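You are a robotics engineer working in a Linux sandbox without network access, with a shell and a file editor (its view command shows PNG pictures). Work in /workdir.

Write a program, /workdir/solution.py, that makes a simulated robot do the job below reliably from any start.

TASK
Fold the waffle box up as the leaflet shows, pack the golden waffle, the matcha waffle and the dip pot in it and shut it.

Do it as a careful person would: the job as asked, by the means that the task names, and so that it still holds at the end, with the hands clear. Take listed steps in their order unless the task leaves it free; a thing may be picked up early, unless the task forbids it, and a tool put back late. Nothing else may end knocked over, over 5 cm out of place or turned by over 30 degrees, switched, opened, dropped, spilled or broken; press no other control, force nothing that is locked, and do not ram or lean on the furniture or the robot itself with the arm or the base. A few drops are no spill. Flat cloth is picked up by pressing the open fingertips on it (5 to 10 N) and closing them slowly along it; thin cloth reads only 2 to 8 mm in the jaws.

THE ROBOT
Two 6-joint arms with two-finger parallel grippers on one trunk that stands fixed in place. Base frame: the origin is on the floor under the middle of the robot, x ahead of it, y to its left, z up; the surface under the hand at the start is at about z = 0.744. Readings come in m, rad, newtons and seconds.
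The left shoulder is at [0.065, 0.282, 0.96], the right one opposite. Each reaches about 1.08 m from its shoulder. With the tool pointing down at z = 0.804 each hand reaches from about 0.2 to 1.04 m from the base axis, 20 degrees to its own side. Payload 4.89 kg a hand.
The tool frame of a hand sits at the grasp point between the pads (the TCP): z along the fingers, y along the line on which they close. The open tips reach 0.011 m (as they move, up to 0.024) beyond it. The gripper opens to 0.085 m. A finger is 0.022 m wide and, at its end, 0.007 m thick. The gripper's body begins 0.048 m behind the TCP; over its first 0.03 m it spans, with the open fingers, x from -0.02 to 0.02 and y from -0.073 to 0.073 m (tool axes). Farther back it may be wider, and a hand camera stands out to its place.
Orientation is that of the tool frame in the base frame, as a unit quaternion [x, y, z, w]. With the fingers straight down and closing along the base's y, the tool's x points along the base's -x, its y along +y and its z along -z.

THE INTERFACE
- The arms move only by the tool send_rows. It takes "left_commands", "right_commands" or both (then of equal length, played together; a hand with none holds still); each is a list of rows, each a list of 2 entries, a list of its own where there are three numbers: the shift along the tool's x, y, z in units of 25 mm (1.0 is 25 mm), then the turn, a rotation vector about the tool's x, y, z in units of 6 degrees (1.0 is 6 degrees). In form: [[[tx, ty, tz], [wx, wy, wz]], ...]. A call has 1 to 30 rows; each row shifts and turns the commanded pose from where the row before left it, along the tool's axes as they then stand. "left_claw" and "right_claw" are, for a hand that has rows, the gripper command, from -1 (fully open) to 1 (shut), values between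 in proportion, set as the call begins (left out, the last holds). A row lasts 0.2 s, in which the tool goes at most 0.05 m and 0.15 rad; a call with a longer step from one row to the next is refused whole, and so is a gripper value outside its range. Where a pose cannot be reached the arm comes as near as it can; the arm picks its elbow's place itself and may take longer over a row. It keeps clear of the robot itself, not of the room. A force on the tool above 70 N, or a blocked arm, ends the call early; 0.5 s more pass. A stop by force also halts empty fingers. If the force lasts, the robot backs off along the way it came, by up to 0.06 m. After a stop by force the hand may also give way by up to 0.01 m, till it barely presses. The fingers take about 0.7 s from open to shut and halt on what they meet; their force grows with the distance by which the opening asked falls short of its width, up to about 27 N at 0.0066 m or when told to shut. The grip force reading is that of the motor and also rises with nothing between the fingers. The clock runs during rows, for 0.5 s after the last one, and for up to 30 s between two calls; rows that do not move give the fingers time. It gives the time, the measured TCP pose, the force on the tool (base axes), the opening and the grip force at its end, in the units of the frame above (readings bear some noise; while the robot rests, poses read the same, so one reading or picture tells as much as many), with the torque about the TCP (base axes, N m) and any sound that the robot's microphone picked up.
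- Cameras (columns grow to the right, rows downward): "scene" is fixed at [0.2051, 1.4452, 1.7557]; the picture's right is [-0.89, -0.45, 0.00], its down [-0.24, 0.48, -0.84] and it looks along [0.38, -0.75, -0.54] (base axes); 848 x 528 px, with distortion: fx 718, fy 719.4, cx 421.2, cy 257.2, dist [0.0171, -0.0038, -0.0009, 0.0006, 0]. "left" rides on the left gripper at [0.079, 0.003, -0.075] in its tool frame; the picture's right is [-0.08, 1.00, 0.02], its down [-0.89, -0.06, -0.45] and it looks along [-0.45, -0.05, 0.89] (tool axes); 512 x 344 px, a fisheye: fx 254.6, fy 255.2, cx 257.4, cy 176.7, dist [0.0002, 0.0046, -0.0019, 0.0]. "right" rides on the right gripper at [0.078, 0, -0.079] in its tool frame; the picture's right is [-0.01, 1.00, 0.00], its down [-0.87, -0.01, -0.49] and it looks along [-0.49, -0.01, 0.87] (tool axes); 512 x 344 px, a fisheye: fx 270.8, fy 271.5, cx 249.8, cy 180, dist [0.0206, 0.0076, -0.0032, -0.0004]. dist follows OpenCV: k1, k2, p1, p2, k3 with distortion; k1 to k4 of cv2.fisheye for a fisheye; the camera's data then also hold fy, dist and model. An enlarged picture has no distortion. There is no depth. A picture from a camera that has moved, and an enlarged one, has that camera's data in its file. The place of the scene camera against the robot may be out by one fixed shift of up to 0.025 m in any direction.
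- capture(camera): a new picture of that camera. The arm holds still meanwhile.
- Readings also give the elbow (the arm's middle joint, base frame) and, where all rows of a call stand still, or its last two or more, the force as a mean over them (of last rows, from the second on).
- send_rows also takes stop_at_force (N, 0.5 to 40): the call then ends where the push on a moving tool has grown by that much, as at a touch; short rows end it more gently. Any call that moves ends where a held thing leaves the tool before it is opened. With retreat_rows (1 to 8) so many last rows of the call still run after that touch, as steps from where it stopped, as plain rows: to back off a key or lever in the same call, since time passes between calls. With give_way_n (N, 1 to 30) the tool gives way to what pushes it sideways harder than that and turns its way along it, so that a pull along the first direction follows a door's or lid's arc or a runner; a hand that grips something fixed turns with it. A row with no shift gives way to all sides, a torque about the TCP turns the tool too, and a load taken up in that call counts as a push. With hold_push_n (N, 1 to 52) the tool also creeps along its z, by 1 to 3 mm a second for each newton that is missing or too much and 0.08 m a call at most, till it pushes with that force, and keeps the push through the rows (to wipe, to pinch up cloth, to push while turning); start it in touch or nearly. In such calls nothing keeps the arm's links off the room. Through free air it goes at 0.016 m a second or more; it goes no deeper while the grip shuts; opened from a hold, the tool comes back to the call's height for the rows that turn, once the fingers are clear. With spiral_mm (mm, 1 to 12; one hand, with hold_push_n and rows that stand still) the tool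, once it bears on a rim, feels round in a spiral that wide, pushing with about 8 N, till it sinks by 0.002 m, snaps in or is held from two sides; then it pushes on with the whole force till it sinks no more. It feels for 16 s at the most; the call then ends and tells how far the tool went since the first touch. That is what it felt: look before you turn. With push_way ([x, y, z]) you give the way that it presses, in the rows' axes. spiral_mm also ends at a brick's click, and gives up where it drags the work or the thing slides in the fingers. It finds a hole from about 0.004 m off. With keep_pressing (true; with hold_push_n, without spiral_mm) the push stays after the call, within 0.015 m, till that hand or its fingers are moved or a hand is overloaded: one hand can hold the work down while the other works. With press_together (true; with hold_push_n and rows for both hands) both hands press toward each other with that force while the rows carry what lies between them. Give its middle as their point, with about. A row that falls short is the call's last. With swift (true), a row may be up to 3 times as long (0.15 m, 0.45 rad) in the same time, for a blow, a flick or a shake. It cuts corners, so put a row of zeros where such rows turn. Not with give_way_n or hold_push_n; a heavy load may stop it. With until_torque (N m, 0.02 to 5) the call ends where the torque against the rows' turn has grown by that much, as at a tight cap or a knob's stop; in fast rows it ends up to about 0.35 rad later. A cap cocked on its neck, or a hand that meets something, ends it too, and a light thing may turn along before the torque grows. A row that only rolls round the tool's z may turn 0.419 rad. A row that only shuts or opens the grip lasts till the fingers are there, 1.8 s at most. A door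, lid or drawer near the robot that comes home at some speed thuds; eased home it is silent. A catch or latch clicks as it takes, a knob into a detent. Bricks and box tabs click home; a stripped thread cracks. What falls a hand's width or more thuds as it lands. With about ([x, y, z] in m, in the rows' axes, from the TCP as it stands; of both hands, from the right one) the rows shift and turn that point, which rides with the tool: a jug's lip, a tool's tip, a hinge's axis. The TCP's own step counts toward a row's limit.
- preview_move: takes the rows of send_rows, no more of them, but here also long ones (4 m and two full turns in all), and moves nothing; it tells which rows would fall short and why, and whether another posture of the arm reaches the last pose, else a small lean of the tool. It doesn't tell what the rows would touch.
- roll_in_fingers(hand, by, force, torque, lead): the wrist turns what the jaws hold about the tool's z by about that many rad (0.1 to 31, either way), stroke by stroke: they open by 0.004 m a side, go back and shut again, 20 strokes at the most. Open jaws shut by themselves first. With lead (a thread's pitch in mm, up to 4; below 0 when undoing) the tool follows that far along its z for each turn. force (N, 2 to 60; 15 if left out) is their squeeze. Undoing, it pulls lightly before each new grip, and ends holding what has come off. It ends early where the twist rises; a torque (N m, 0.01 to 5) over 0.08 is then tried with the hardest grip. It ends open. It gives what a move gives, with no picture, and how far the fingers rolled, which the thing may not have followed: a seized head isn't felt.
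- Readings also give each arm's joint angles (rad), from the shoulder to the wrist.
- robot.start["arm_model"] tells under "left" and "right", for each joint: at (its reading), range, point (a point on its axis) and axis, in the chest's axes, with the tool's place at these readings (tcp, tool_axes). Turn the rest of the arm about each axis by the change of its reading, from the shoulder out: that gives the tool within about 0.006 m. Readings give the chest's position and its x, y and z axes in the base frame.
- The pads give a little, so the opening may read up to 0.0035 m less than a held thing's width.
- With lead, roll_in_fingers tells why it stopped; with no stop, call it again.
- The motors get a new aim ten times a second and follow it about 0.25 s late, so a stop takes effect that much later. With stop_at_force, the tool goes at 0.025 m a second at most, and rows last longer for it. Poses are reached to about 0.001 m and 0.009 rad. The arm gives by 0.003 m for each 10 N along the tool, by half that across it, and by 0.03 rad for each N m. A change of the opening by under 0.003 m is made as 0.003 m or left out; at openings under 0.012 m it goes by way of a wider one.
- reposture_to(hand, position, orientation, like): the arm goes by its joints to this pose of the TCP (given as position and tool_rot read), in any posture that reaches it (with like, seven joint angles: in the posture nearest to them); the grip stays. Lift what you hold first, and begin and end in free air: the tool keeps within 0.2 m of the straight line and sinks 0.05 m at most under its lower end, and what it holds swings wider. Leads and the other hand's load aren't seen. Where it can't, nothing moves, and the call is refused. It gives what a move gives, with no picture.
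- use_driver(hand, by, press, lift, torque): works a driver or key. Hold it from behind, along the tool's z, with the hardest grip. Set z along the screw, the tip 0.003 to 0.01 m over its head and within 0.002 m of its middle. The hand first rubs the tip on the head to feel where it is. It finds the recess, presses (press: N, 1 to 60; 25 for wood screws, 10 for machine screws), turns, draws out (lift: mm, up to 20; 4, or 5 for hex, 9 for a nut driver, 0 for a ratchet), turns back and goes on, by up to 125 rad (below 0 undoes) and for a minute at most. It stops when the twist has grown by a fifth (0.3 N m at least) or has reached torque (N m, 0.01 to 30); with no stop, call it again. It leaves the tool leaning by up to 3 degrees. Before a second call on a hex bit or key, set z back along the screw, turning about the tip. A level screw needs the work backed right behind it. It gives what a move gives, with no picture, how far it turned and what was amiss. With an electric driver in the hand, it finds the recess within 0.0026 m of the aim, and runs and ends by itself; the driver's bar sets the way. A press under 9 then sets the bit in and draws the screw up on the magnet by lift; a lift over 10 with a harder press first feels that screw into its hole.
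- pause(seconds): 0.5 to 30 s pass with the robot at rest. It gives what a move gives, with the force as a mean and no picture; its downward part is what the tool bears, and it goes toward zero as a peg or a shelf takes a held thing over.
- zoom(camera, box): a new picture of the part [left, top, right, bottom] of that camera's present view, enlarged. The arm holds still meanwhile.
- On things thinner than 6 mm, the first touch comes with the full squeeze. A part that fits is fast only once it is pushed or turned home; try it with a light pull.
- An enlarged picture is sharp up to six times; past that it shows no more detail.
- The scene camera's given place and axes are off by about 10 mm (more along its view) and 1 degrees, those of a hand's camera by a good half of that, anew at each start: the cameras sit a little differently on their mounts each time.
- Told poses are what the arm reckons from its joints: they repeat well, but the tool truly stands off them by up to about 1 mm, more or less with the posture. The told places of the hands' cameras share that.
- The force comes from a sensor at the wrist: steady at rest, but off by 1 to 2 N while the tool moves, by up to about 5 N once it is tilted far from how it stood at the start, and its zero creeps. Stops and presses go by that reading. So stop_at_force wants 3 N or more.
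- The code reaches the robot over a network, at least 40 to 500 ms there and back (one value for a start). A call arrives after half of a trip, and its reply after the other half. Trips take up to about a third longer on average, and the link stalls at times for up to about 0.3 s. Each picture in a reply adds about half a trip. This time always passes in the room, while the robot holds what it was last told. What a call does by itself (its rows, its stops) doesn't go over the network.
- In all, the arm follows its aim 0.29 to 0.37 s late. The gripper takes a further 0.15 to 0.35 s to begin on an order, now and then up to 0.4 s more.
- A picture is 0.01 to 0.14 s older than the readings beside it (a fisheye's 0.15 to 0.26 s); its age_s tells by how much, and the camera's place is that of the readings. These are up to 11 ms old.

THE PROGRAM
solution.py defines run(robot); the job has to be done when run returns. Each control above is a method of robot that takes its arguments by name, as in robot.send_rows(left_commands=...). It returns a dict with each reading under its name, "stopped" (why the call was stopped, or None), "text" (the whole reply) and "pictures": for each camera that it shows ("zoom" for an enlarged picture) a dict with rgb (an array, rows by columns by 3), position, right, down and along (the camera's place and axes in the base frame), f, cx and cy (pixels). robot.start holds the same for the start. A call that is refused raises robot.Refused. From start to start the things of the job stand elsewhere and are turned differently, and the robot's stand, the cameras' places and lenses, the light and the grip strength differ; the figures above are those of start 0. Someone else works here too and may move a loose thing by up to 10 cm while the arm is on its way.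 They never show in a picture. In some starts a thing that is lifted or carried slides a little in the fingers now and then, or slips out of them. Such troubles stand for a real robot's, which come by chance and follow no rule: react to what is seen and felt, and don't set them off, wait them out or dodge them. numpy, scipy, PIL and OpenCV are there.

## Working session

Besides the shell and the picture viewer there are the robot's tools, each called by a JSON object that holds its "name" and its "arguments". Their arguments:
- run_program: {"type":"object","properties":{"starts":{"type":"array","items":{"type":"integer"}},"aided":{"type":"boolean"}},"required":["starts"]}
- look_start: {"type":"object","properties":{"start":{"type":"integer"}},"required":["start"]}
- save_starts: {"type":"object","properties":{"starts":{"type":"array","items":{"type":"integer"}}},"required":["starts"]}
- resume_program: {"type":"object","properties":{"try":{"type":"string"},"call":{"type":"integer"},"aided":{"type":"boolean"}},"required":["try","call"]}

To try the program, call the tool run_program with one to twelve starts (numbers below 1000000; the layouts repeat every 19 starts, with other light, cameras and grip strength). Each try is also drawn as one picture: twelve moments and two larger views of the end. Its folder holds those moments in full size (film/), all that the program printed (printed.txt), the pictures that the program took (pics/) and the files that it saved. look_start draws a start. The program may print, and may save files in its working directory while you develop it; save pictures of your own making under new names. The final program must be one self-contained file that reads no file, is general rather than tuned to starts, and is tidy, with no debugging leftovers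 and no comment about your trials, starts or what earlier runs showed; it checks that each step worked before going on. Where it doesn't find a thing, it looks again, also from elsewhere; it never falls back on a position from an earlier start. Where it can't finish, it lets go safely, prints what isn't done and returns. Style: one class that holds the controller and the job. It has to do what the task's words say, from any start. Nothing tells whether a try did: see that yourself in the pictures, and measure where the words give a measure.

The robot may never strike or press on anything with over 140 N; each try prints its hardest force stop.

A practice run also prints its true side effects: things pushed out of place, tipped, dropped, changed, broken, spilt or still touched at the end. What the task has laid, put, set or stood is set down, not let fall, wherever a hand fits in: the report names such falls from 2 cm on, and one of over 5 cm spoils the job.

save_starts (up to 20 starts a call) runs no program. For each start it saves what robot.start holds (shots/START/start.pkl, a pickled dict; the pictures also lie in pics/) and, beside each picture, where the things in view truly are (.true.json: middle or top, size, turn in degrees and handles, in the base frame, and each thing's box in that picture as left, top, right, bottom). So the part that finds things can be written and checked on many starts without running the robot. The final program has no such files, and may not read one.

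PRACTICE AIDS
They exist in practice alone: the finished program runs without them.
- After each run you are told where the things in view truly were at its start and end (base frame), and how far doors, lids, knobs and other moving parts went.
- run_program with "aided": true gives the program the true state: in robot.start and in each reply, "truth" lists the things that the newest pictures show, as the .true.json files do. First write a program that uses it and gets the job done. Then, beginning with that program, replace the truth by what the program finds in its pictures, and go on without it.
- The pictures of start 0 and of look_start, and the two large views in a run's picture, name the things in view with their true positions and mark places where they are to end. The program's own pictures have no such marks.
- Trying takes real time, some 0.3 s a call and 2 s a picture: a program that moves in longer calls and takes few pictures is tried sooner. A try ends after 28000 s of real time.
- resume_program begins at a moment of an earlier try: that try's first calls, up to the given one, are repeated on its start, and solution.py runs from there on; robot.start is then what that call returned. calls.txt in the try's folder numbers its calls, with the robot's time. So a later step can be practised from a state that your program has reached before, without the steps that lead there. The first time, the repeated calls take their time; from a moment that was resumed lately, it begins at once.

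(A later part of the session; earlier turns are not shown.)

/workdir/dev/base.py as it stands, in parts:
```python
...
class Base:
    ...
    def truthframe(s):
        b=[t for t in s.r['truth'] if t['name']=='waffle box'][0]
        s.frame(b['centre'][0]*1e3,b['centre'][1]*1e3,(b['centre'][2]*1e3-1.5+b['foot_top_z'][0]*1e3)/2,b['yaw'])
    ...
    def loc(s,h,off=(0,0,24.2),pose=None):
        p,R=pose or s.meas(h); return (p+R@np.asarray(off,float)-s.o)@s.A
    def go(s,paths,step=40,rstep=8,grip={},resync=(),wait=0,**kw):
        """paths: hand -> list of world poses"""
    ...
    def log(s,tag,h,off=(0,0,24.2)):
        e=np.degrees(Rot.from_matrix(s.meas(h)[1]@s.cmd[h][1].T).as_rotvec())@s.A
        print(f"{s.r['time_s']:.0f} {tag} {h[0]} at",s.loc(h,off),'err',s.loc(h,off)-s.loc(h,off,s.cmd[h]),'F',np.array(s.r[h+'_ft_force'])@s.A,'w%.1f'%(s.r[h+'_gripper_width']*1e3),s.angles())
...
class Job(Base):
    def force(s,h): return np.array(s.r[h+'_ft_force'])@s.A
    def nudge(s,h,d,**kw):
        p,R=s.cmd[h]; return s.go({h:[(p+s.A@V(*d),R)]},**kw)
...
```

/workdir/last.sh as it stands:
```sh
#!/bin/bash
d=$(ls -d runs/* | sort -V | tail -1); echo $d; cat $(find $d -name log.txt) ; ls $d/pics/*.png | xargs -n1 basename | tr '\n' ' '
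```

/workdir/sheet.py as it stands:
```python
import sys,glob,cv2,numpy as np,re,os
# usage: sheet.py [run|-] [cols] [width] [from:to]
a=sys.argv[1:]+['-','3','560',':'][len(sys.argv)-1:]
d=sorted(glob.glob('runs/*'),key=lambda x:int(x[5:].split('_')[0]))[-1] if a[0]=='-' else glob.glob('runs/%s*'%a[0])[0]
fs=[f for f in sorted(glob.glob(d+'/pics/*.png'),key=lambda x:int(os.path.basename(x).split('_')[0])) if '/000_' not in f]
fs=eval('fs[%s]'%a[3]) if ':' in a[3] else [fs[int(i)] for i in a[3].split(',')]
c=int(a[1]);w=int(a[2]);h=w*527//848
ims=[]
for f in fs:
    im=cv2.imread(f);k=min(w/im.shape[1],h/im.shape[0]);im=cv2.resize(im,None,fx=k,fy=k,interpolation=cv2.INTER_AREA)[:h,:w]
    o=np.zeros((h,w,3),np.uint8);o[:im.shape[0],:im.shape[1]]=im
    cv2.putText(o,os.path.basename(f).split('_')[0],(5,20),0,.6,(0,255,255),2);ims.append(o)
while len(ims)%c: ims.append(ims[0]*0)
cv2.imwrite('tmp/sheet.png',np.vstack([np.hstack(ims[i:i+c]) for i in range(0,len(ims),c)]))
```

```bash
cd /workdir && ./last.sh | sed 's/[LR]BE=[0-9.]* *//g;s/box\[.*t0//' && python3 sheet.py - 3 560 2:
```

```text
runs/022_start9
195 table r at [  -0.  -193.6   -0.7] err [-0.   0.1  1.8] F [0.  0.  2.2] w44.8  LS=84.4 RS=84.3 LFE=84.4 RFE=84.1
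197 edge r at [   0.3 -187.3   -1. ] err [ 0.3 -3.1  0.7] F [ 0.2 -7.2  1.5] w45.6  LS=84.4 RS=84.3 LFE=84.4 RFE=84.1
[-0.   0.4 -1.4]
201 c2 r at [  0.3 -88.2  91.3] err [ 0.3 -0.3  0. ] F [-0.5 -2.2 -0.1] w45.1  IW=9.4 WT=7.2 FW=76.9 LS=84.4 RS=83.7 LFE=87.6 RFE=87.4
206 rel r at [   0.2 -173.1   36.6] err [ 0.2 -0.1  0.7] F [-1.5 -0.4  0.9] w0.0  IW=4.9 WT=1.8 FW=35.7 LS=84.4 RS=83.7 LFE=84.4 RFE=84.1
208 b1 r at [  0.2 -89.2  95.9] err [0.2 0.  0.3] F [-0.9 -1.1  0.9] w0.0  IW=8 WT=5.8 FW=83.6 LS=84.4 RS=83.2 LFE=88.6 RFE=88.5
210 b2 r at [  1.  -53.   78.6] err [ 1.  -0.7  0.8] F [ 0.3 -3.8  2.1] w0.0  IW=17.4 WT=37.2 FW=90.9 RFE=94.6 LFE=96.2 LS=84.4 RS=83.1
211 b3 r at [  0.8 -44.9  66. ] err [ 0.8 -0.6  2.4] F [ 0.5 -3.   3.1] w0.0  IW=17.3 WT=58.2 FW=91 RFE=97.4 LFE=98 LS=84.4 RS=83.9
   shot  IW=17.3 WT=58.3 FW=91 RFE=97.5 LFE=98 LS=84.4 RS=83.9
213 c105 r at [  0.7 -42.1  59.9] err [ 0.7 -0.4  2.5] F [-0.4 -3.2  5.1] w0.0  IW=20.2 WT=63.4 FW=91.1 RFE=98.4 LFE=98.5 LS=84.4 RS=84.4
214 c120 r at [  0.7 -41.9  57.5] err [ 0.7 -0.9  7.6] F [-0.4 -2.9 12.5] w0.0  IW=26.1 WT=63.4 FW=91 RFE=98.2 LFE=98.3 LS=84.6 RS=84.6
216 c135 r at [  0.9 -43.3  52.5] err [ 0.9 -0.2  9.5] F [-3.7 -2.2 16.2] w0.0  IW=55.4 WT=54.4 FW=90.9 RFE=96.1 LFE=96 LS=84.8 RS=84.9
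217 c150 r at [  1.4 -44.9  43.6] err [1.4 1.4 7.3] F [ 0.   2.3 12. ] w0.0  IW=79.3 WT=55.9 FW=89.9 RFE=92.3 LFE=92.3 LS=85.6 RS=85.7
218 c165 r at [  1.1 -48.2  37. ] err [1.1 3.2 6. ] F [-0.6  4.6  9.3] w0.0  WT=58.3 IW=92.1 FW=88.3 RFE=89.4 LFE=89.4 LS=86.3 RS=86.3
220 c175 r at [  1.  -51.9  32.9] err [1.  3.8 5.6] F [0.8 6.  7.9] w0.0  WT=61.6 IW=101.7 FW=88.9 RFE=89.5 LFE=89.5 LS=87.1 RS=87.1
   shot  WT=61.9 IW=102.1 FW=89 RFE=89.5 LFE=89.5 LS=87.1 RS=87.1
232 back r at [   0.2 -170.2   80.1] err [ 0.2 -0.2  0.1] F [-2.1  0.4  0.7] w0.0  WT=36.6 IW=61 LS=87.7 RS=87.7 FW=51.5 LFE=85.5 RFE=85.5
   shot  WT=36.6 IW=61 LS=87.7 RS=87.7 FW=51.5 LFE=85.5 RFE=85.5
238 s1 r at [  0.2 -80.4  42.7] err [ 0.2 -1.4  0.7] F [-3.3 -2.5  1. ] w44.8  WT=36.6 IW=61 FW=86.3 LFE=89.2 RFE=89.2 LS=86.9 RS=87
240 s2 r at [  0.4 -79.5  42.6] err [ 0.4 -0.5  0.6] F [-1.6 -1.9 -0.6] w44.8  WT=36.6 IW=61 FW=87.8 LFE=89.4 RFE=89.4 LS=86.9 RS=87
241 s3 r at [  0.6 -79.3  42.8] err [ 0.6 -0.3  0.8] F [-1.8 -2.5  1.6] w44.8  WT=36.9 IW=61.7 FW=88.8 LFE=89.5 RFE=89.5 LS=86.9 RS=87
   shot  WT=36.9 IW=61.7 FW=88.8 LFE=89.5 RFE=89.5 LS=86.9 RS=87
244 p37 r at [  0.1 -79.   39.2] err [ 0.1 -0.5  1.2] F [ 1.7 -1.5  2.7] w36.0  WT=42.4 IW=71.5 FW=90 LFE=90 RFE=89.9 LS=87 RS=87.1
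245 p28 r at [ -0.1 -79.3  34.1] err [-0.1 -0.8  2.1] F [-0.2 -1.   4.5] w26.9  WT=49 IW=88.1 FW=90.4 LFE=91.1 RFE=91 LS=87 RS=87.1
   >> ['stopped in row 4 (right hand): the held thing left the tool; the commanded pose is now the measured one']
247 p19 r at [  0.2 -78.6  28.3] err [0. 0. 0.] F [-1.5 -0.6  4.1] w19.2  WT=58.3 IW=100.5 FW=90.1 LFE=91.2 RFE=91.2 LS=87.2 RS=87.2
249 p12 r at [  1.1 -78.5  23.9] err [1.1 0.  3.9] F [-0.2 -1.8  8.8] w13.1  WT=62.8 IW=109.8 FW=89.6 LFE=89.7 RFE=89.7 LS=87.8 RS=87.8
   shot  WT=62.8 IW=109.8 FW=89.6 LFE=89.7 RFE=89.7 LS=87.8 RS=87.8
251 pinch r at [  2.  -73.3  22.7] err [ 2.  -0.2  2.4] F [-1.7 -1.7  6.5] w9.1  WT=63.5 IW=116.3 FW=90.3 LFE=89.8 RFE=89.8 LS=88.1 RS=88.1
254 open r at [  1.8 -73.1  23.7] err [1.8 0.  3.4] F [0.2 1.  2.3] w28.8  WT=56.3 IW=103.3 FW=88.7 LFE=89.5 RFE=89.5 LS=88 RS=88
   !! reach,gap,q6 margins [  9.2  47.7 161.3]
256 up r at [ -0.1 -73.2 110.2] err [-0.1 -0.1 -0.1] F [ 0.1 -0.9 -0.2] w28.8  IW=67.5 WT=36.6 LS=88 RS=88 FW=51.7 LFE=85.8 RFE=85.8
   shot  IW=67.5 WT=36.6 LS=88 RS=88 FW=51.7 LFE=85.8 RFE=85.8
104_zoom.png 115_scene.png 116_zoom.png 123_zoom.png 127_zoom.png 133_zoom.png 138_zoom.png 143_zoom.png 
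```

View /workdir/tmp/sheet.png

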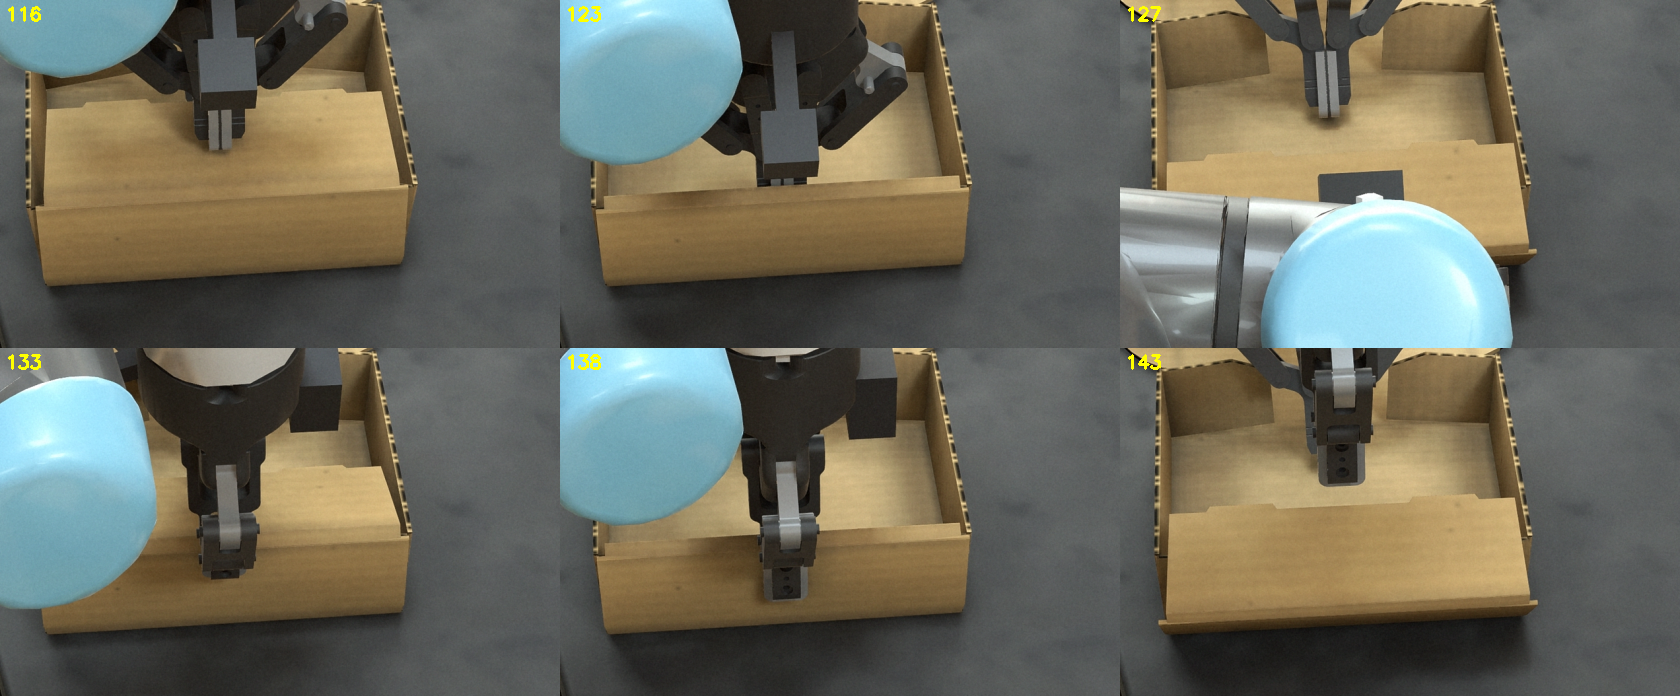

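```bash
cd /workdir
tail -9 runs/022_start9/calls.txt
cat > dev/r.py <<'E'
def run(robot):
    s=Job(robot); s.truthframe(); h=R
    s.log('start',h)
    for i in range(7):
        s.nudge(h,(0,0,-5),wait=1); s.log('dn',h)
        if s.force(h)[2]>55 or s.loc(h)[2]<8: break
    s.go({h:[s.cmd[h]]},wait=5); s.log('w',h)
    s.nudge(h,(0,0,s.force(h)[2]/1.8))
    s.go({h:[s.cmd[h]]},grip={h:30},wait=4); s.log('open',h)
    s.nudge(h,(0,0,90)); s.log('up',h)
E
cat dev/base.py dev/e2.py dev/r.py > solution.py
```

```text
105 243.5 s send_rows
106 245.3 s send_rows
107 247.0 s send_rows
108 248.8 s send_rows
109 248.9 s zoom
110 251.4 s send_rows
111 254.5 s send_rows
112 255.9 s send_rows
113 256.0 s zoom
```

{"name": "resume_program", "arguments": {"try": "022_start9", "call": 110, "aided": true}}

```text
start 9: the program ran to its end; ended at 265 s after 10 calls; force stops 0; side effects: waffle box is still touched; picture: runs/023_start9/film.png
truly, at the start (base frame, m): waffle box middle [0.703, 0.255, 0.742], turned 20.0 degrees; golden waffle middle [1.013, -0.119, 0.751], turned -70.0 degrees; waffle box inside top [0.703, 0.257, 0.744], turned 20.0 degrees; matcha waffle middle [0.846, -0.094, 0.751], turned 73.0 degrees; dip pot middle [0.951, 0.035, 0.752], turned 44.0 degrees; waffle box left lid wing middle [0.532, 0.41, 0.742], turned to 0.0 degrees (shut 90.0, open 0.0); waffle box left back ear middle [0.557, 0.311, 0.742], turned to 0.0 degrees (shut 90.0, open 0.0); waffle box lid middle [0.634, 0.444, 0.742], turned to 0.0 degrees (shut 90.0, open 0.0); waffle box back wall middle [0.667, 0.352, 0.742], turned to -0.0 degrees (shut 90.0, open 0.0); waffle box left side middle [0.592, 0.215, 0.742], turned to -0.0 degrees (shut 90.0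, open 0.0); waffle box lid flap middle [0.601, 0.532, 0.742], turned to 0.0 degrees (shut 90.0, open 0.0); waffle box right lid wing middle [0.733, 0.484, 0.742], turned to 0.0 degrees (shut 90.0, open 0.0); waffle box right back ear middle [0.778, 0.392, 0.742], turned to 0.0 degrees (shut 90.0, open 0.0); waffle box right side middle [0.814, 0.296, 0.742], turned to -0.0 degrees (shut 90.0, open 0.0); waffle box left front ear middle [0.628, 0.118, 0.742], turned to -0.0 degrees (shut 90.0, open 0.0); waffle box front wall middle [0.739, 0.158, 0.742], turned to -0.0 degrees (shut 90.0, open 0.0)
truly, at the end (base frame, m): waffle box middle [0.705, 0.254, 0.742], turned 20.0 degrees; golden waffle middle [1.013, -0.119, 0.751], turned -70.0 degrees; waffle box inside top [0.705, 0.256, 0.744], turned 20.0 degrees; matcha waffle middle [0.846, -0.094, 0.751], turned 73.0 degrees; dip pot middle [0.951, 0.035, 0.752], turned 44.0 degrees; waffle box back wall middle [0.67, 0.351, 0.742], turned to 0.0 degrees (shut 90.0, open 0.0); waffle box left back ear middle [0.62, 0.305, 0.77], turned to 82.9 degrees (shut 90.0, open 0.0); waffle box right back ear middle [0.739, 0.347, 0.77], turned to 84.5 degrees (shut 90.0, open 0.0); waffle box inner wall middle [0.734, 0.174, 0.801], turned to 69.4 degrees (shut 90.0, open 0.0); waffle box wall top middle [0.742, 0.151, 0.787], turned to 36.6 degrees (shut 90.0, open 0.0); waffle box left side middle [0.618, 0.223, 0.769], turned to 88.0 degrees (shut 90.0, open 0.0); waffle box right side middle [0.792, 0.285, 0.769], turned to 88.0 degrees (shut 90.0, open 0.0); waffle box front wall middle [0.736, 0.167, 0.763], turned to 51.7 degrees (shut 90.0, open 0.0); waffle box left front ear middle [0.671, 0.162, 0.77], turned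 to 85.8 degrees (shut 90.0, open 0.0); waffle box right front ear middle [0.79, 0.205, 0.77], turned to 85.8 degrees (shut 90.0, open 0.0); waffle box lid middle [0.637, 0.444, 0.742], turned to -0.0 degrees (shut 90.0, open 0.0)
truly, parts that move: waffle box left lid wing turns from 90 (shut) to 0 (open) degrees: 0 at the start, 0 to 0 on the way, 0 at the end; waffle box left back ear turns from 90 (shut) to 0 (open) degrees: 0 at the start, 0 to 84.1 on the way, 82.9 at the end; waffle box lid turns from 90 (shut) to 0 (open) degrees: 0 at the start, 0 to 0 on the way, -0 at the end; waffle box back wall turns from 90 (shut) to 0 (open) degrees: -0 at the start, -0 to -0 on the way, 0 at the end; waffle box left side turns from 90 (shut) to 0 (open) degrees: -0 at the start, -0 to 88.1 on the way, 88 at the end; waffle box lid flap turns from 90 (shut) to 0 (open) degrees: 0 at the start, 0 to 0 on the way, 0 at the end; waffle box right lid wing turns from 90 (shut) to 0 (open) degrees: 0 at the start, 0 to 0 on the way, 0 at the end; waffle box right back ear turns from 90 (shut) to 0 (open) degrees: 0 at the start, 0 to 84.6 on the way, 84.5 at the end
```

```bash
cd /workdir && ./last.sh | sed 's/[LR]BE=[0-9.]* *//g;s/box\[.*t0//'
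```

```text
runs/023_start9
251 start r at [  0.7 -73.9  22.6] err [0. 0. 0.] F [-1.7 -1.7  6.5] w9.1  WT=63.5 IW=116.3 FW=90.3 LFE=89.8 RFE=89.8 LS=88.1 RS=88.1
253 dn r at [  0.9 -73.8  22.5] err [0.2 0.1 4.9] F [-0.9 -1.5 12.6] w9.1  WT=63.3 IW=116.5 FW=90.3 LFE=89.8 RFE=89.8 LS=88.1 RS=88.1
254 dn r at [  0.8 -73.7  22.4] err [0.1 0.2 9.8] F [-1.2 -2.1 26. ] w9.1  WT=63.2 IW=116.6 FW=90.3 LFE=89.8 RFE=89.8 LS=88.1 RS=88.1
255 dn r at [  0.8 -73.7  22.3] err [ 0.1  0.2 14.7] F [-4.3 -2.9 34.2] w9.1  WT=63.2 IW=116.6 FW=90.3 LFE=89.8 RFE=89.8 LS=88.1 RS=88.1
256 dn r at [  0.9 -73.7  22.2] err [ 0.2  0.2 19.6] F [-8.2 -4.  42.2] w9.1  WT=63.2 IW=116.6 FW=90.3 LFE=89.8 RFE=89.8 LS=88.1 RS=88.1
258 dn r at [  0.9 -73.7  22.1] err [ 0.2  0.2 24.5] F [-11.4  -5.1  47.5] w9.1  WT=63.3 IW=116.5 FW=90.3 LFE=89.8 RFE=89.8 LS=88.1 RS=88.1
259 dn r at [  0.8 -73.9  22.1] err [ 0.1  0.1 29.5] F [-13.6  -5.9  56.7] w9.1  WT=63.4 IW=116.4 FW=90.3 LFE=89.8 RFE=89.8 LS=88.1 RS=88.1
261 w r at [  0.9 -73.8  22. ] err [ 0.3  0.1 29.4] F [-12.2  -5.5  57.5] w9.1  WT=63.6 IW=116.2 FW=90.3 LFE=89.8 RFE=89.8 LS=88.1 RS=88.1
264 open r at [ -1.  -73.9  21.7] err [-1.7 -0.  -2.8] F [1.8 2.7 0.3] w30.1  WT=55.5 IW=104.4 FW=88.7 LFE=89.5 RFE=89.5 LS=88 RS=88
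265 up r at [  0.1 -74.6 111.2] err [-0.6 -0.7 -3.3] F [ 0.8 -0.3 -0.2] w29.6  IW=69.4 WT=36.6 LS=88 RS=88 FW=51.7 LFE=85.8 RFE=85.8ls: cannot access 'runs/023_start9/pics/*.png': No such file or directory
basename: missing operand
Try 'basename --help' for more information.
```

```bash
cd /workdir && ls . dev runs && cat dev/base.py
```

```text
.:
dev
dry.py
last.sh
pics
runs
sheet.py
shots
solution.py
start0
tmp

dev:
base.py
e1.py
e2.py
e3.py
r.py
vis.py

runs:
002_start0
003_start5
004_start11
005_start11
006_start11
007_start11
008_start16
008_start2
008_start30
008_start6
009_start16
009_start2
009_start30
009_start6
010_start11
010_start2
011_start9
012_start9
013_start9
014_start9
015_start9
016_start9
017_start9
018_start9
019_start28
019_start9
020_start9
021_start9
022_start9
023_start9
import numpy as np, cv2, time
from scipy.spatial.transform import Rotation as Rot
np.set_printoptions(suppress=True, linewidth=200, precision=1)
HANDS=('left','right')
def turn(axis,deg):
    a=np.eye(3)['xyz'.index(axis)] if isinstance(axis,str) else np.asarray(axis,float)/np.linalg.norm(axis)
    return Rot.from_rotvec(a*np.radians(deg)).as_matrix()
DOWN=np.diag([-1.,1,-1])
def tiplen(w): return np.sqrt(57.5**2-(w/2-5.7)**2)-33
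def V(*a): return np.array(a,float)
def project(p,X):
    d=np.asarray(X,float)-p['position']*1e3; x=d@p['right']; y=d@p['down']; z=d@p['along']
    m=p.get('model'); k=p.get('dist')
    if m=='fisheye':
        r=np.hypot(x,y)+1e-12; t=np.arctan2(r,z); t2=t*t
        s=t*(1+t2*(k[0]+t2*(k[1]+t2*(k[2]+t2*k[3]))))/r
        u,v=x*s,y*s
    else:
        u,v=x/z,y/z
    return np.stack([p['f']*u+p['cx'],p.get('fy',p['f'])*v+p['cy']],-1)
def arm(h,p,R,w=40):
    """reach margin, q6, spheres"""
    m=-1. if h=='left' else 1.; M=V(1,m,1)
    p=p*M; x,y,z=(R*M[:,None]).T
    B=V(60,-420,960); P6=p-242*z; v=P6-B; rho=np.hypot(v[0],v[1])
    q1=np.arctan2(v[1],v[0])-np.arcsin(134/rho); d=V(np.cos(q1),np.sin(q1),0); n=V(-d[1],d[0],0)
    a=np.cross(z,n); a/=np.linalg.norm(a)
    W2=P6-100*a; W1=W2-127*n; r=(W1-B)@d; hgt=W1[2]-960; D=np.hypot(r,hgt)
    el=np.arctan2(hgt,r)+np.arccos(np.clip((425**2+D*D-392**2)/(2*425*D),-1,1))
    E=B+425*(np.cos(el)*d+V(0,0,np.sin(el)))+7*n
    q6=np.degrees(np.arctan2(np.cross(-a,x)@z,-a@x))
    S=[]
    def cap(A,C,rad,k): S.extend(np.r_[A+(C-A)*t,rad] for t in np.linspace(0,1,k))
    cap(E,W1,42,14); cap(W1-20*n,W2,42,7); cap(W2-10*a,P6+10*a,42,6); cap(P6-20*z,p-130*z,41,7); cap(B+138*n,E+131*n,58,9)
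    T=lambda a,b,c:p+a*x+b*y+c*z
    cap(T(0,-17,-80),T(0,17,-80),29,2); cap(T(-40,0,-112),T(-40,0,-95),21,2); cap(T(82,0,-99),T(82,0,-99),20,1); cap(T(55,0,-112),T(55,0,-112),12,1); cap(T(0,0,-112),T(0,0,-112),39,1)
    t=tiplen(w)
    for g in (-1,1):
        cap(T(0,g*(w/2+4),t-8),T(0,g*(w/2+6),t-36),12,3); cap(T(0,g*(w/2+20),t-51),T(0,g*(53+w*.08),t-90),17,3)
    S=np.array(S); S[:,1]*=m
    return 816.8-D,q6,S
def gap(A,B): return (np.linalg.norm(A[:,None,:3]-B[None,:,:3],axis=2)-A[:,None,3]-B[None,:,3]).min()
class Base:
    def __init__(s,robot):
        s.robot=robot; s.r=robot.start; s.cmd={h:s.meas(h) for h in HANDS}
        s.o=np.zeros(3); s.A=np.eye(3); s.scene=None
    def meas(s,h):
        return np.array(s.r[h+'_position'])*1e3, Rot.from_quat(s.r[h+'_tool_rot']).as_matrix()
    def frame(s,x,y,z,yaw):
        s.o=V(x,y,z); s.A=turn('z',yaw)
    def truthframe(s):
        b=[t for t in s.r['truth'] if t['name']=='waffle box'][0]
        s.frame(b['centre'][0]*1e3,b['centre'][1]*1e3,(b['centre'][2]*1e3-1.5+b['foot_top_z'][0]*1e3)/2,b['yaw'])
    def W(s,p,R,off=(0,0,24.2)):
        Rw=s.A@R
        return s.o+s.A@np.asarray(p,float)-Rw@np.asarray(off,float), Rw
    def loc(s,h,off=(0,0,24.2),pose=None):
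        p,R=pose or s.meas(h); return (p+R@np.asarray(off,float)-s.o)@s.A
    def go(s,paths,step=40,rstep=8,grip={},resync=(),wait=0,**kw):
        """paths: hand -> list of world poses"""
        for h in resync: s.cmd[h]=s.meas(h)
        n=max(len(v) for v in paths.values()); seq={h:[s.cmd[h]] for h in paths}
        for i in range(n):
            tg={h:v[min(i,len(v)-1)] for h,v in paths.items()}
            d={h:(tg[h][0]-seq[h][-1][0],Rot.from_matrix(seq[h][-1][1].T@tg[h][1]).as_rotvec()) for h in paths}
            m=int(np.ceil(max(max(np.linalg.norm(a)/step,np.degrees(np.linalg.norm(b))/rstep,1e-6) for a,b in d.values())))
            for h in paths:
                p,R=seq[h][-1]
                seq[h]+=[(p+d[h][0]*k/m,R@Rot.from_rotvec(d[h][1]*k/m).as_matrix()) for k in range(1,m+1)]
        for h in paths: seq[h]+=[seq[h][-1]]*wait
        N=len(next(iter(seq.values())))-1
        ms=[]
        for k in range(N+1):
            A={h:arm(h,*(seq[h][k] if h in seq else s.meas(h)),grip.get(h,s.r[h+'_gripper_width']*1e3)) for h in HANDS}
            ms.append((min(A[h][0] for h in seq),gap(A['left'][2],A['right'][2]),175-max(abs(A[h][1]) for h in seq)))
        ms=np.min(ms,0)
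        if ms.min()<10: print('   !! reach,gap,q6 margins',ms)
        for a in range(0,N,30):
            args=dict(kw)
            for h,q in seq.items():
                q=q[a:a+31]
                args[h+'_commands']=[[((p1-p0)@R0/25).tolist(),(np.degrees(Rot.from_matrix(R0.T@R1).as_rotvec())/6).tolist()] for (p0,R0),(p1,R1) in zip(q,q[1:])]
                if h in grip and a==0: args[h+'_claw']=float(np.clip(1-grip[h]/42.5,-1,1))
                s.cmd[h]=q[-1]
            s.r=s.robot.send_rows(**args)
            ex=[l for l in s.r['text'].split('\n') if not l.startswith(('left_','right_','chest','time_s','stops so')) and 'joints allow' not in l]
            if ex: print('   >>',[e[:150] for e in ex])
            if 'short by' in s.r['text'] or 'limit' in str(s.r['stopped']): raise RuntimeError('short')
            if s.r['stopped'] or 'hold_push_n' in kw:
                for h in paths: s.cmd[h]=s.meas(h)
                if s.r['stopped']: break
        return s.r['stopped']
    def angles(s,r=None):
        r=r or s.r; o=[]
        for t in r.get('truth',[]):
            if 'now' in t and abs(t['now'])>0.5: o.append(''.join(w[0] for w in t['name'].split()[2:]).upper()+'=%g'%t['now'])
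            if t['name']=='waffle box': o.append('box%s y%g t%g'%((np.array(t['centre'])*1e3-s.o)@s.A,t['yaw'],t['tilt']))
        return ' '.join(o)
    def log(s,tag,h,off=(0,0,24.2)):
        e=np.degrees(Rot.from_matrix(s.meas(h)[1]@s.cmd[h][1].T).as_rotvec())@s.A
        print(f"{s.r['time_s']:.0f} {tag} {h[0]} at",s.loc(h,off),'err',s.loc(h,off)-s.loc(h,off,s.cmd[h]),'F',np.array(s.r[h+'_ft_force'])@s.A,'w%.1f'%(s.r[h+'_gripper_width']*1e3),s.angles())
    def shot(s,c=(0,0,30),size=170):
        if s.scene is None:
            s.scene=s.robot.start.get('pictures',{}).get('scene') or s.robot.capture(camera='scene')['pictures']['scene']
        X=s.o+s.A@V(*c); u,v=project(s.scene,X); k=s.scene['f']*size/np.linalg.norm(X-s.scene['position']*1e3)
        r=s.robot.zoom(camera='scene',box=[int(max(0,u-k*1.3)),int(max(0,v-k*.81)),int(min(848,u+k*1.3)),int(min(528,v+k*.81))])
        print('   shot',s.angles(r)); return r
_f=open('log.txt','w')
_print=print
def print(*a): _print(*a,file=_f,flush=True)
class Job(Base):
    def force(s,h): return np.array(s.r[h+'_ft_force'])@s.A
    def nudge(s,h,d,**kw):
        p,R=s.cmd[h]; return s.go({h:[(p+s.A@V(*d),R)]},**kw)
    def press(s,h,p,R,N=40,bias=(0,0)):
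        s.go({h:[s.W(V(p[0],p[1],20),R)]})
        q=s.meas(h)[0]-V(60,420 if h=='left' else -420,0); q[2]=0; q=q@s.A/np.linalg.norm(q)
        z=3+11*abs(R[2,0])+7*abs(R[2,1])
        s.go({h:[s.W(V(*p,z),R),s.W(V(*p,z-N/2.2)-q*N/2.2*.18,R)]},step=4,wait=1)
        for i in range(0 if 'dry' in s.r else 2):
            f=s.force(h)-V(*bias,N)
            s.nudge(h,f*V(.3,.3,.45),wait=1)
        s.log('press',h)
    def fold(s,h,hinge,u,L,top,R0,hold=0,pre=4.5,tilt=6,w=45,r1=42):
        u=V(*u,0); H=V(*hinge,1.5)
        R=turn(np.cross(V(0,0,1),u),tilt)@R0
        off=(0,np.sign(u@R[:,1])*w/2,tiplen(w))
        H=H+s.engage(h,V(*hinge,0)+u*L,u,R,w,4)
        def arc(a,r):
            t=np.radians(a); return s.W(H+u*(r*np.cos(t)+1.5*np.sin(t))+V(0,0,r*np.sin(t)-(1 if a<90 else 1.5)*np.cos(t)),R,off)
        s.go({h:[arc(a,L-pre) for a in np.linspace(0,20,5)]},wait=2); s.log('a20',h,off)
        s.go({h:[arc(a,np.interp(a,[80,105],[L-pre,r1])) for a in np.linspace(30,top,13)]},wait=2)
        s.log('top',h,off); s.off=off; s.H=H
        if hold: s.r=s.robot.pause(seconds=hold); s.log('held',h,off)
        return arc
    def release(s,h,up=90):
        p,R=s.meas(h); R=s.cmd[h][1]
        s.go({h:[(p+V(0,0,3),R)]},step=8)
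        s.nudge(h,(0,0,up))
    def corner(s,R,n): return V(-11*np.sign(n@R[:,0]),-7*np.sign(n@R[:,1]),24.2)
    def on(s,p,n,R): return s.W(p+n*(11*abs(n@R[:,0])+7*abs(n@R[:,1])),R)
    def depth(s,h,n):
        R=s.A.T@s.meas(h)[1]; return s.loc(h)-R[:,0]*11*np.clip(n@R[:,0]*20,-1,1)-R[:,1]*7*np.clip(n@R[:,1]*20,-1,1)
    def crease(s,h,H,u,R,a0,top,hold=12,r=42):
        Z=V(0,0,1)
        def at(a):
            t=np.radians(a); n=u*np.sin(t)-Z*np.cos(t); return s.on(H+r*(u*np.cos(t)+Z*np.sin(t))+1.5*n,n,R)
        def ang():
            t=np.radians(top); q=s.depth(h,u*np.sin(t)-Z*np.cos(t))-H; return np.degrees(np.arctan2(q[2],q@u)+1.5/r)
        s.go({h:[at(a) for a in np.linspace(a0,top,9)]},wait=2); aim=top
        for i in range(7):
            a=ang(); s.log('est %.1f'%a,h)
            if a>top-1.5: break
            aim+=min(top-a,5); s.go({h:[at(aim)]},wait=1)
        for t in (2,3,hold-5):
            s.r=s.robot.pause(seconds=t); a=ang(); s.log('held %.1f'%a,h)
            if a>top+.7: aim-=(a-top); s.go({h:[at(aim)]})
        s.go({h:[at(a) for a in np.linspace(top,70,7)]},wait=1); s.log('rel',h)
    def ear(s,h,sx,sy,R0,top=148,hold=6,r=45):
        def at(a,gap=0,z=None):
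            t=np.radians(a); e=V(-sx*np.sin(t),sy*np.cos(t),0); n=V(sx*np.cos(t),sy*np.sin(t),0)
            R=turn(np.cross(V(0,0,1),n),15)@R0
            return s.on(V(sx*91.5,sy*73.3,z or np.interp(a,[0,90],[15,25]))+e*r+n*(1.5+gap),n,R)
        s.go({h:[at(-30,15,85),at(-30,15)]},grip={h:0})
        s.go({h:[at(a) for a in range(-30,46,15)]},wait=1); s.log('ear45',h)
        s.go({h:[at(a) for a in range(60,91,15)]},wait=1); s.log('ear90',h)
        s.go({h:[at(a) for a in np.linspace(100,top,5)]},wait=1); s.log('eartop',h)
        s.robot.pause(seconds=hold)
        s.go({h:[at(a) for a in [130,110,90,70]]+[at(70,0,85)]}); s.log('earrel',h)
    def engage(s,h,E,u,R,w,push=3.5):
        """pad against the edge point E (z=0) whose outward direction is u; returns felt - nominal"""
        off=(0,np.sign(u@R[:,1])*w/2,tiplen(w)); Z=V(0,0,1)
        s.go({h:[s.W(E+u*6+Z*70,R,off),s.W(E+u*6+Z*8,R,off)]},grip={h:w})
        s.go({h:[s.W(E+u*6-Z*2.5,R,off)]},step=4,wait=2); s.log('table',h,off)
        z=s.loc(h,off)[2]
        if s.force(h)[2]<2: z=.8; s.go({h:[s.W(E+u*6+Z*1,R,off)]})
        s.go({h:[s.W(E+u*4+Z*(z-1),R,off),s.W(E-u*push+Z*(z-1),R,off)]},step=3,wait=2); s.log('edge',h,off)
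        return u*((s.loc(h,off)-E)@u)+Z*(min(z,-.6)-.7)
```

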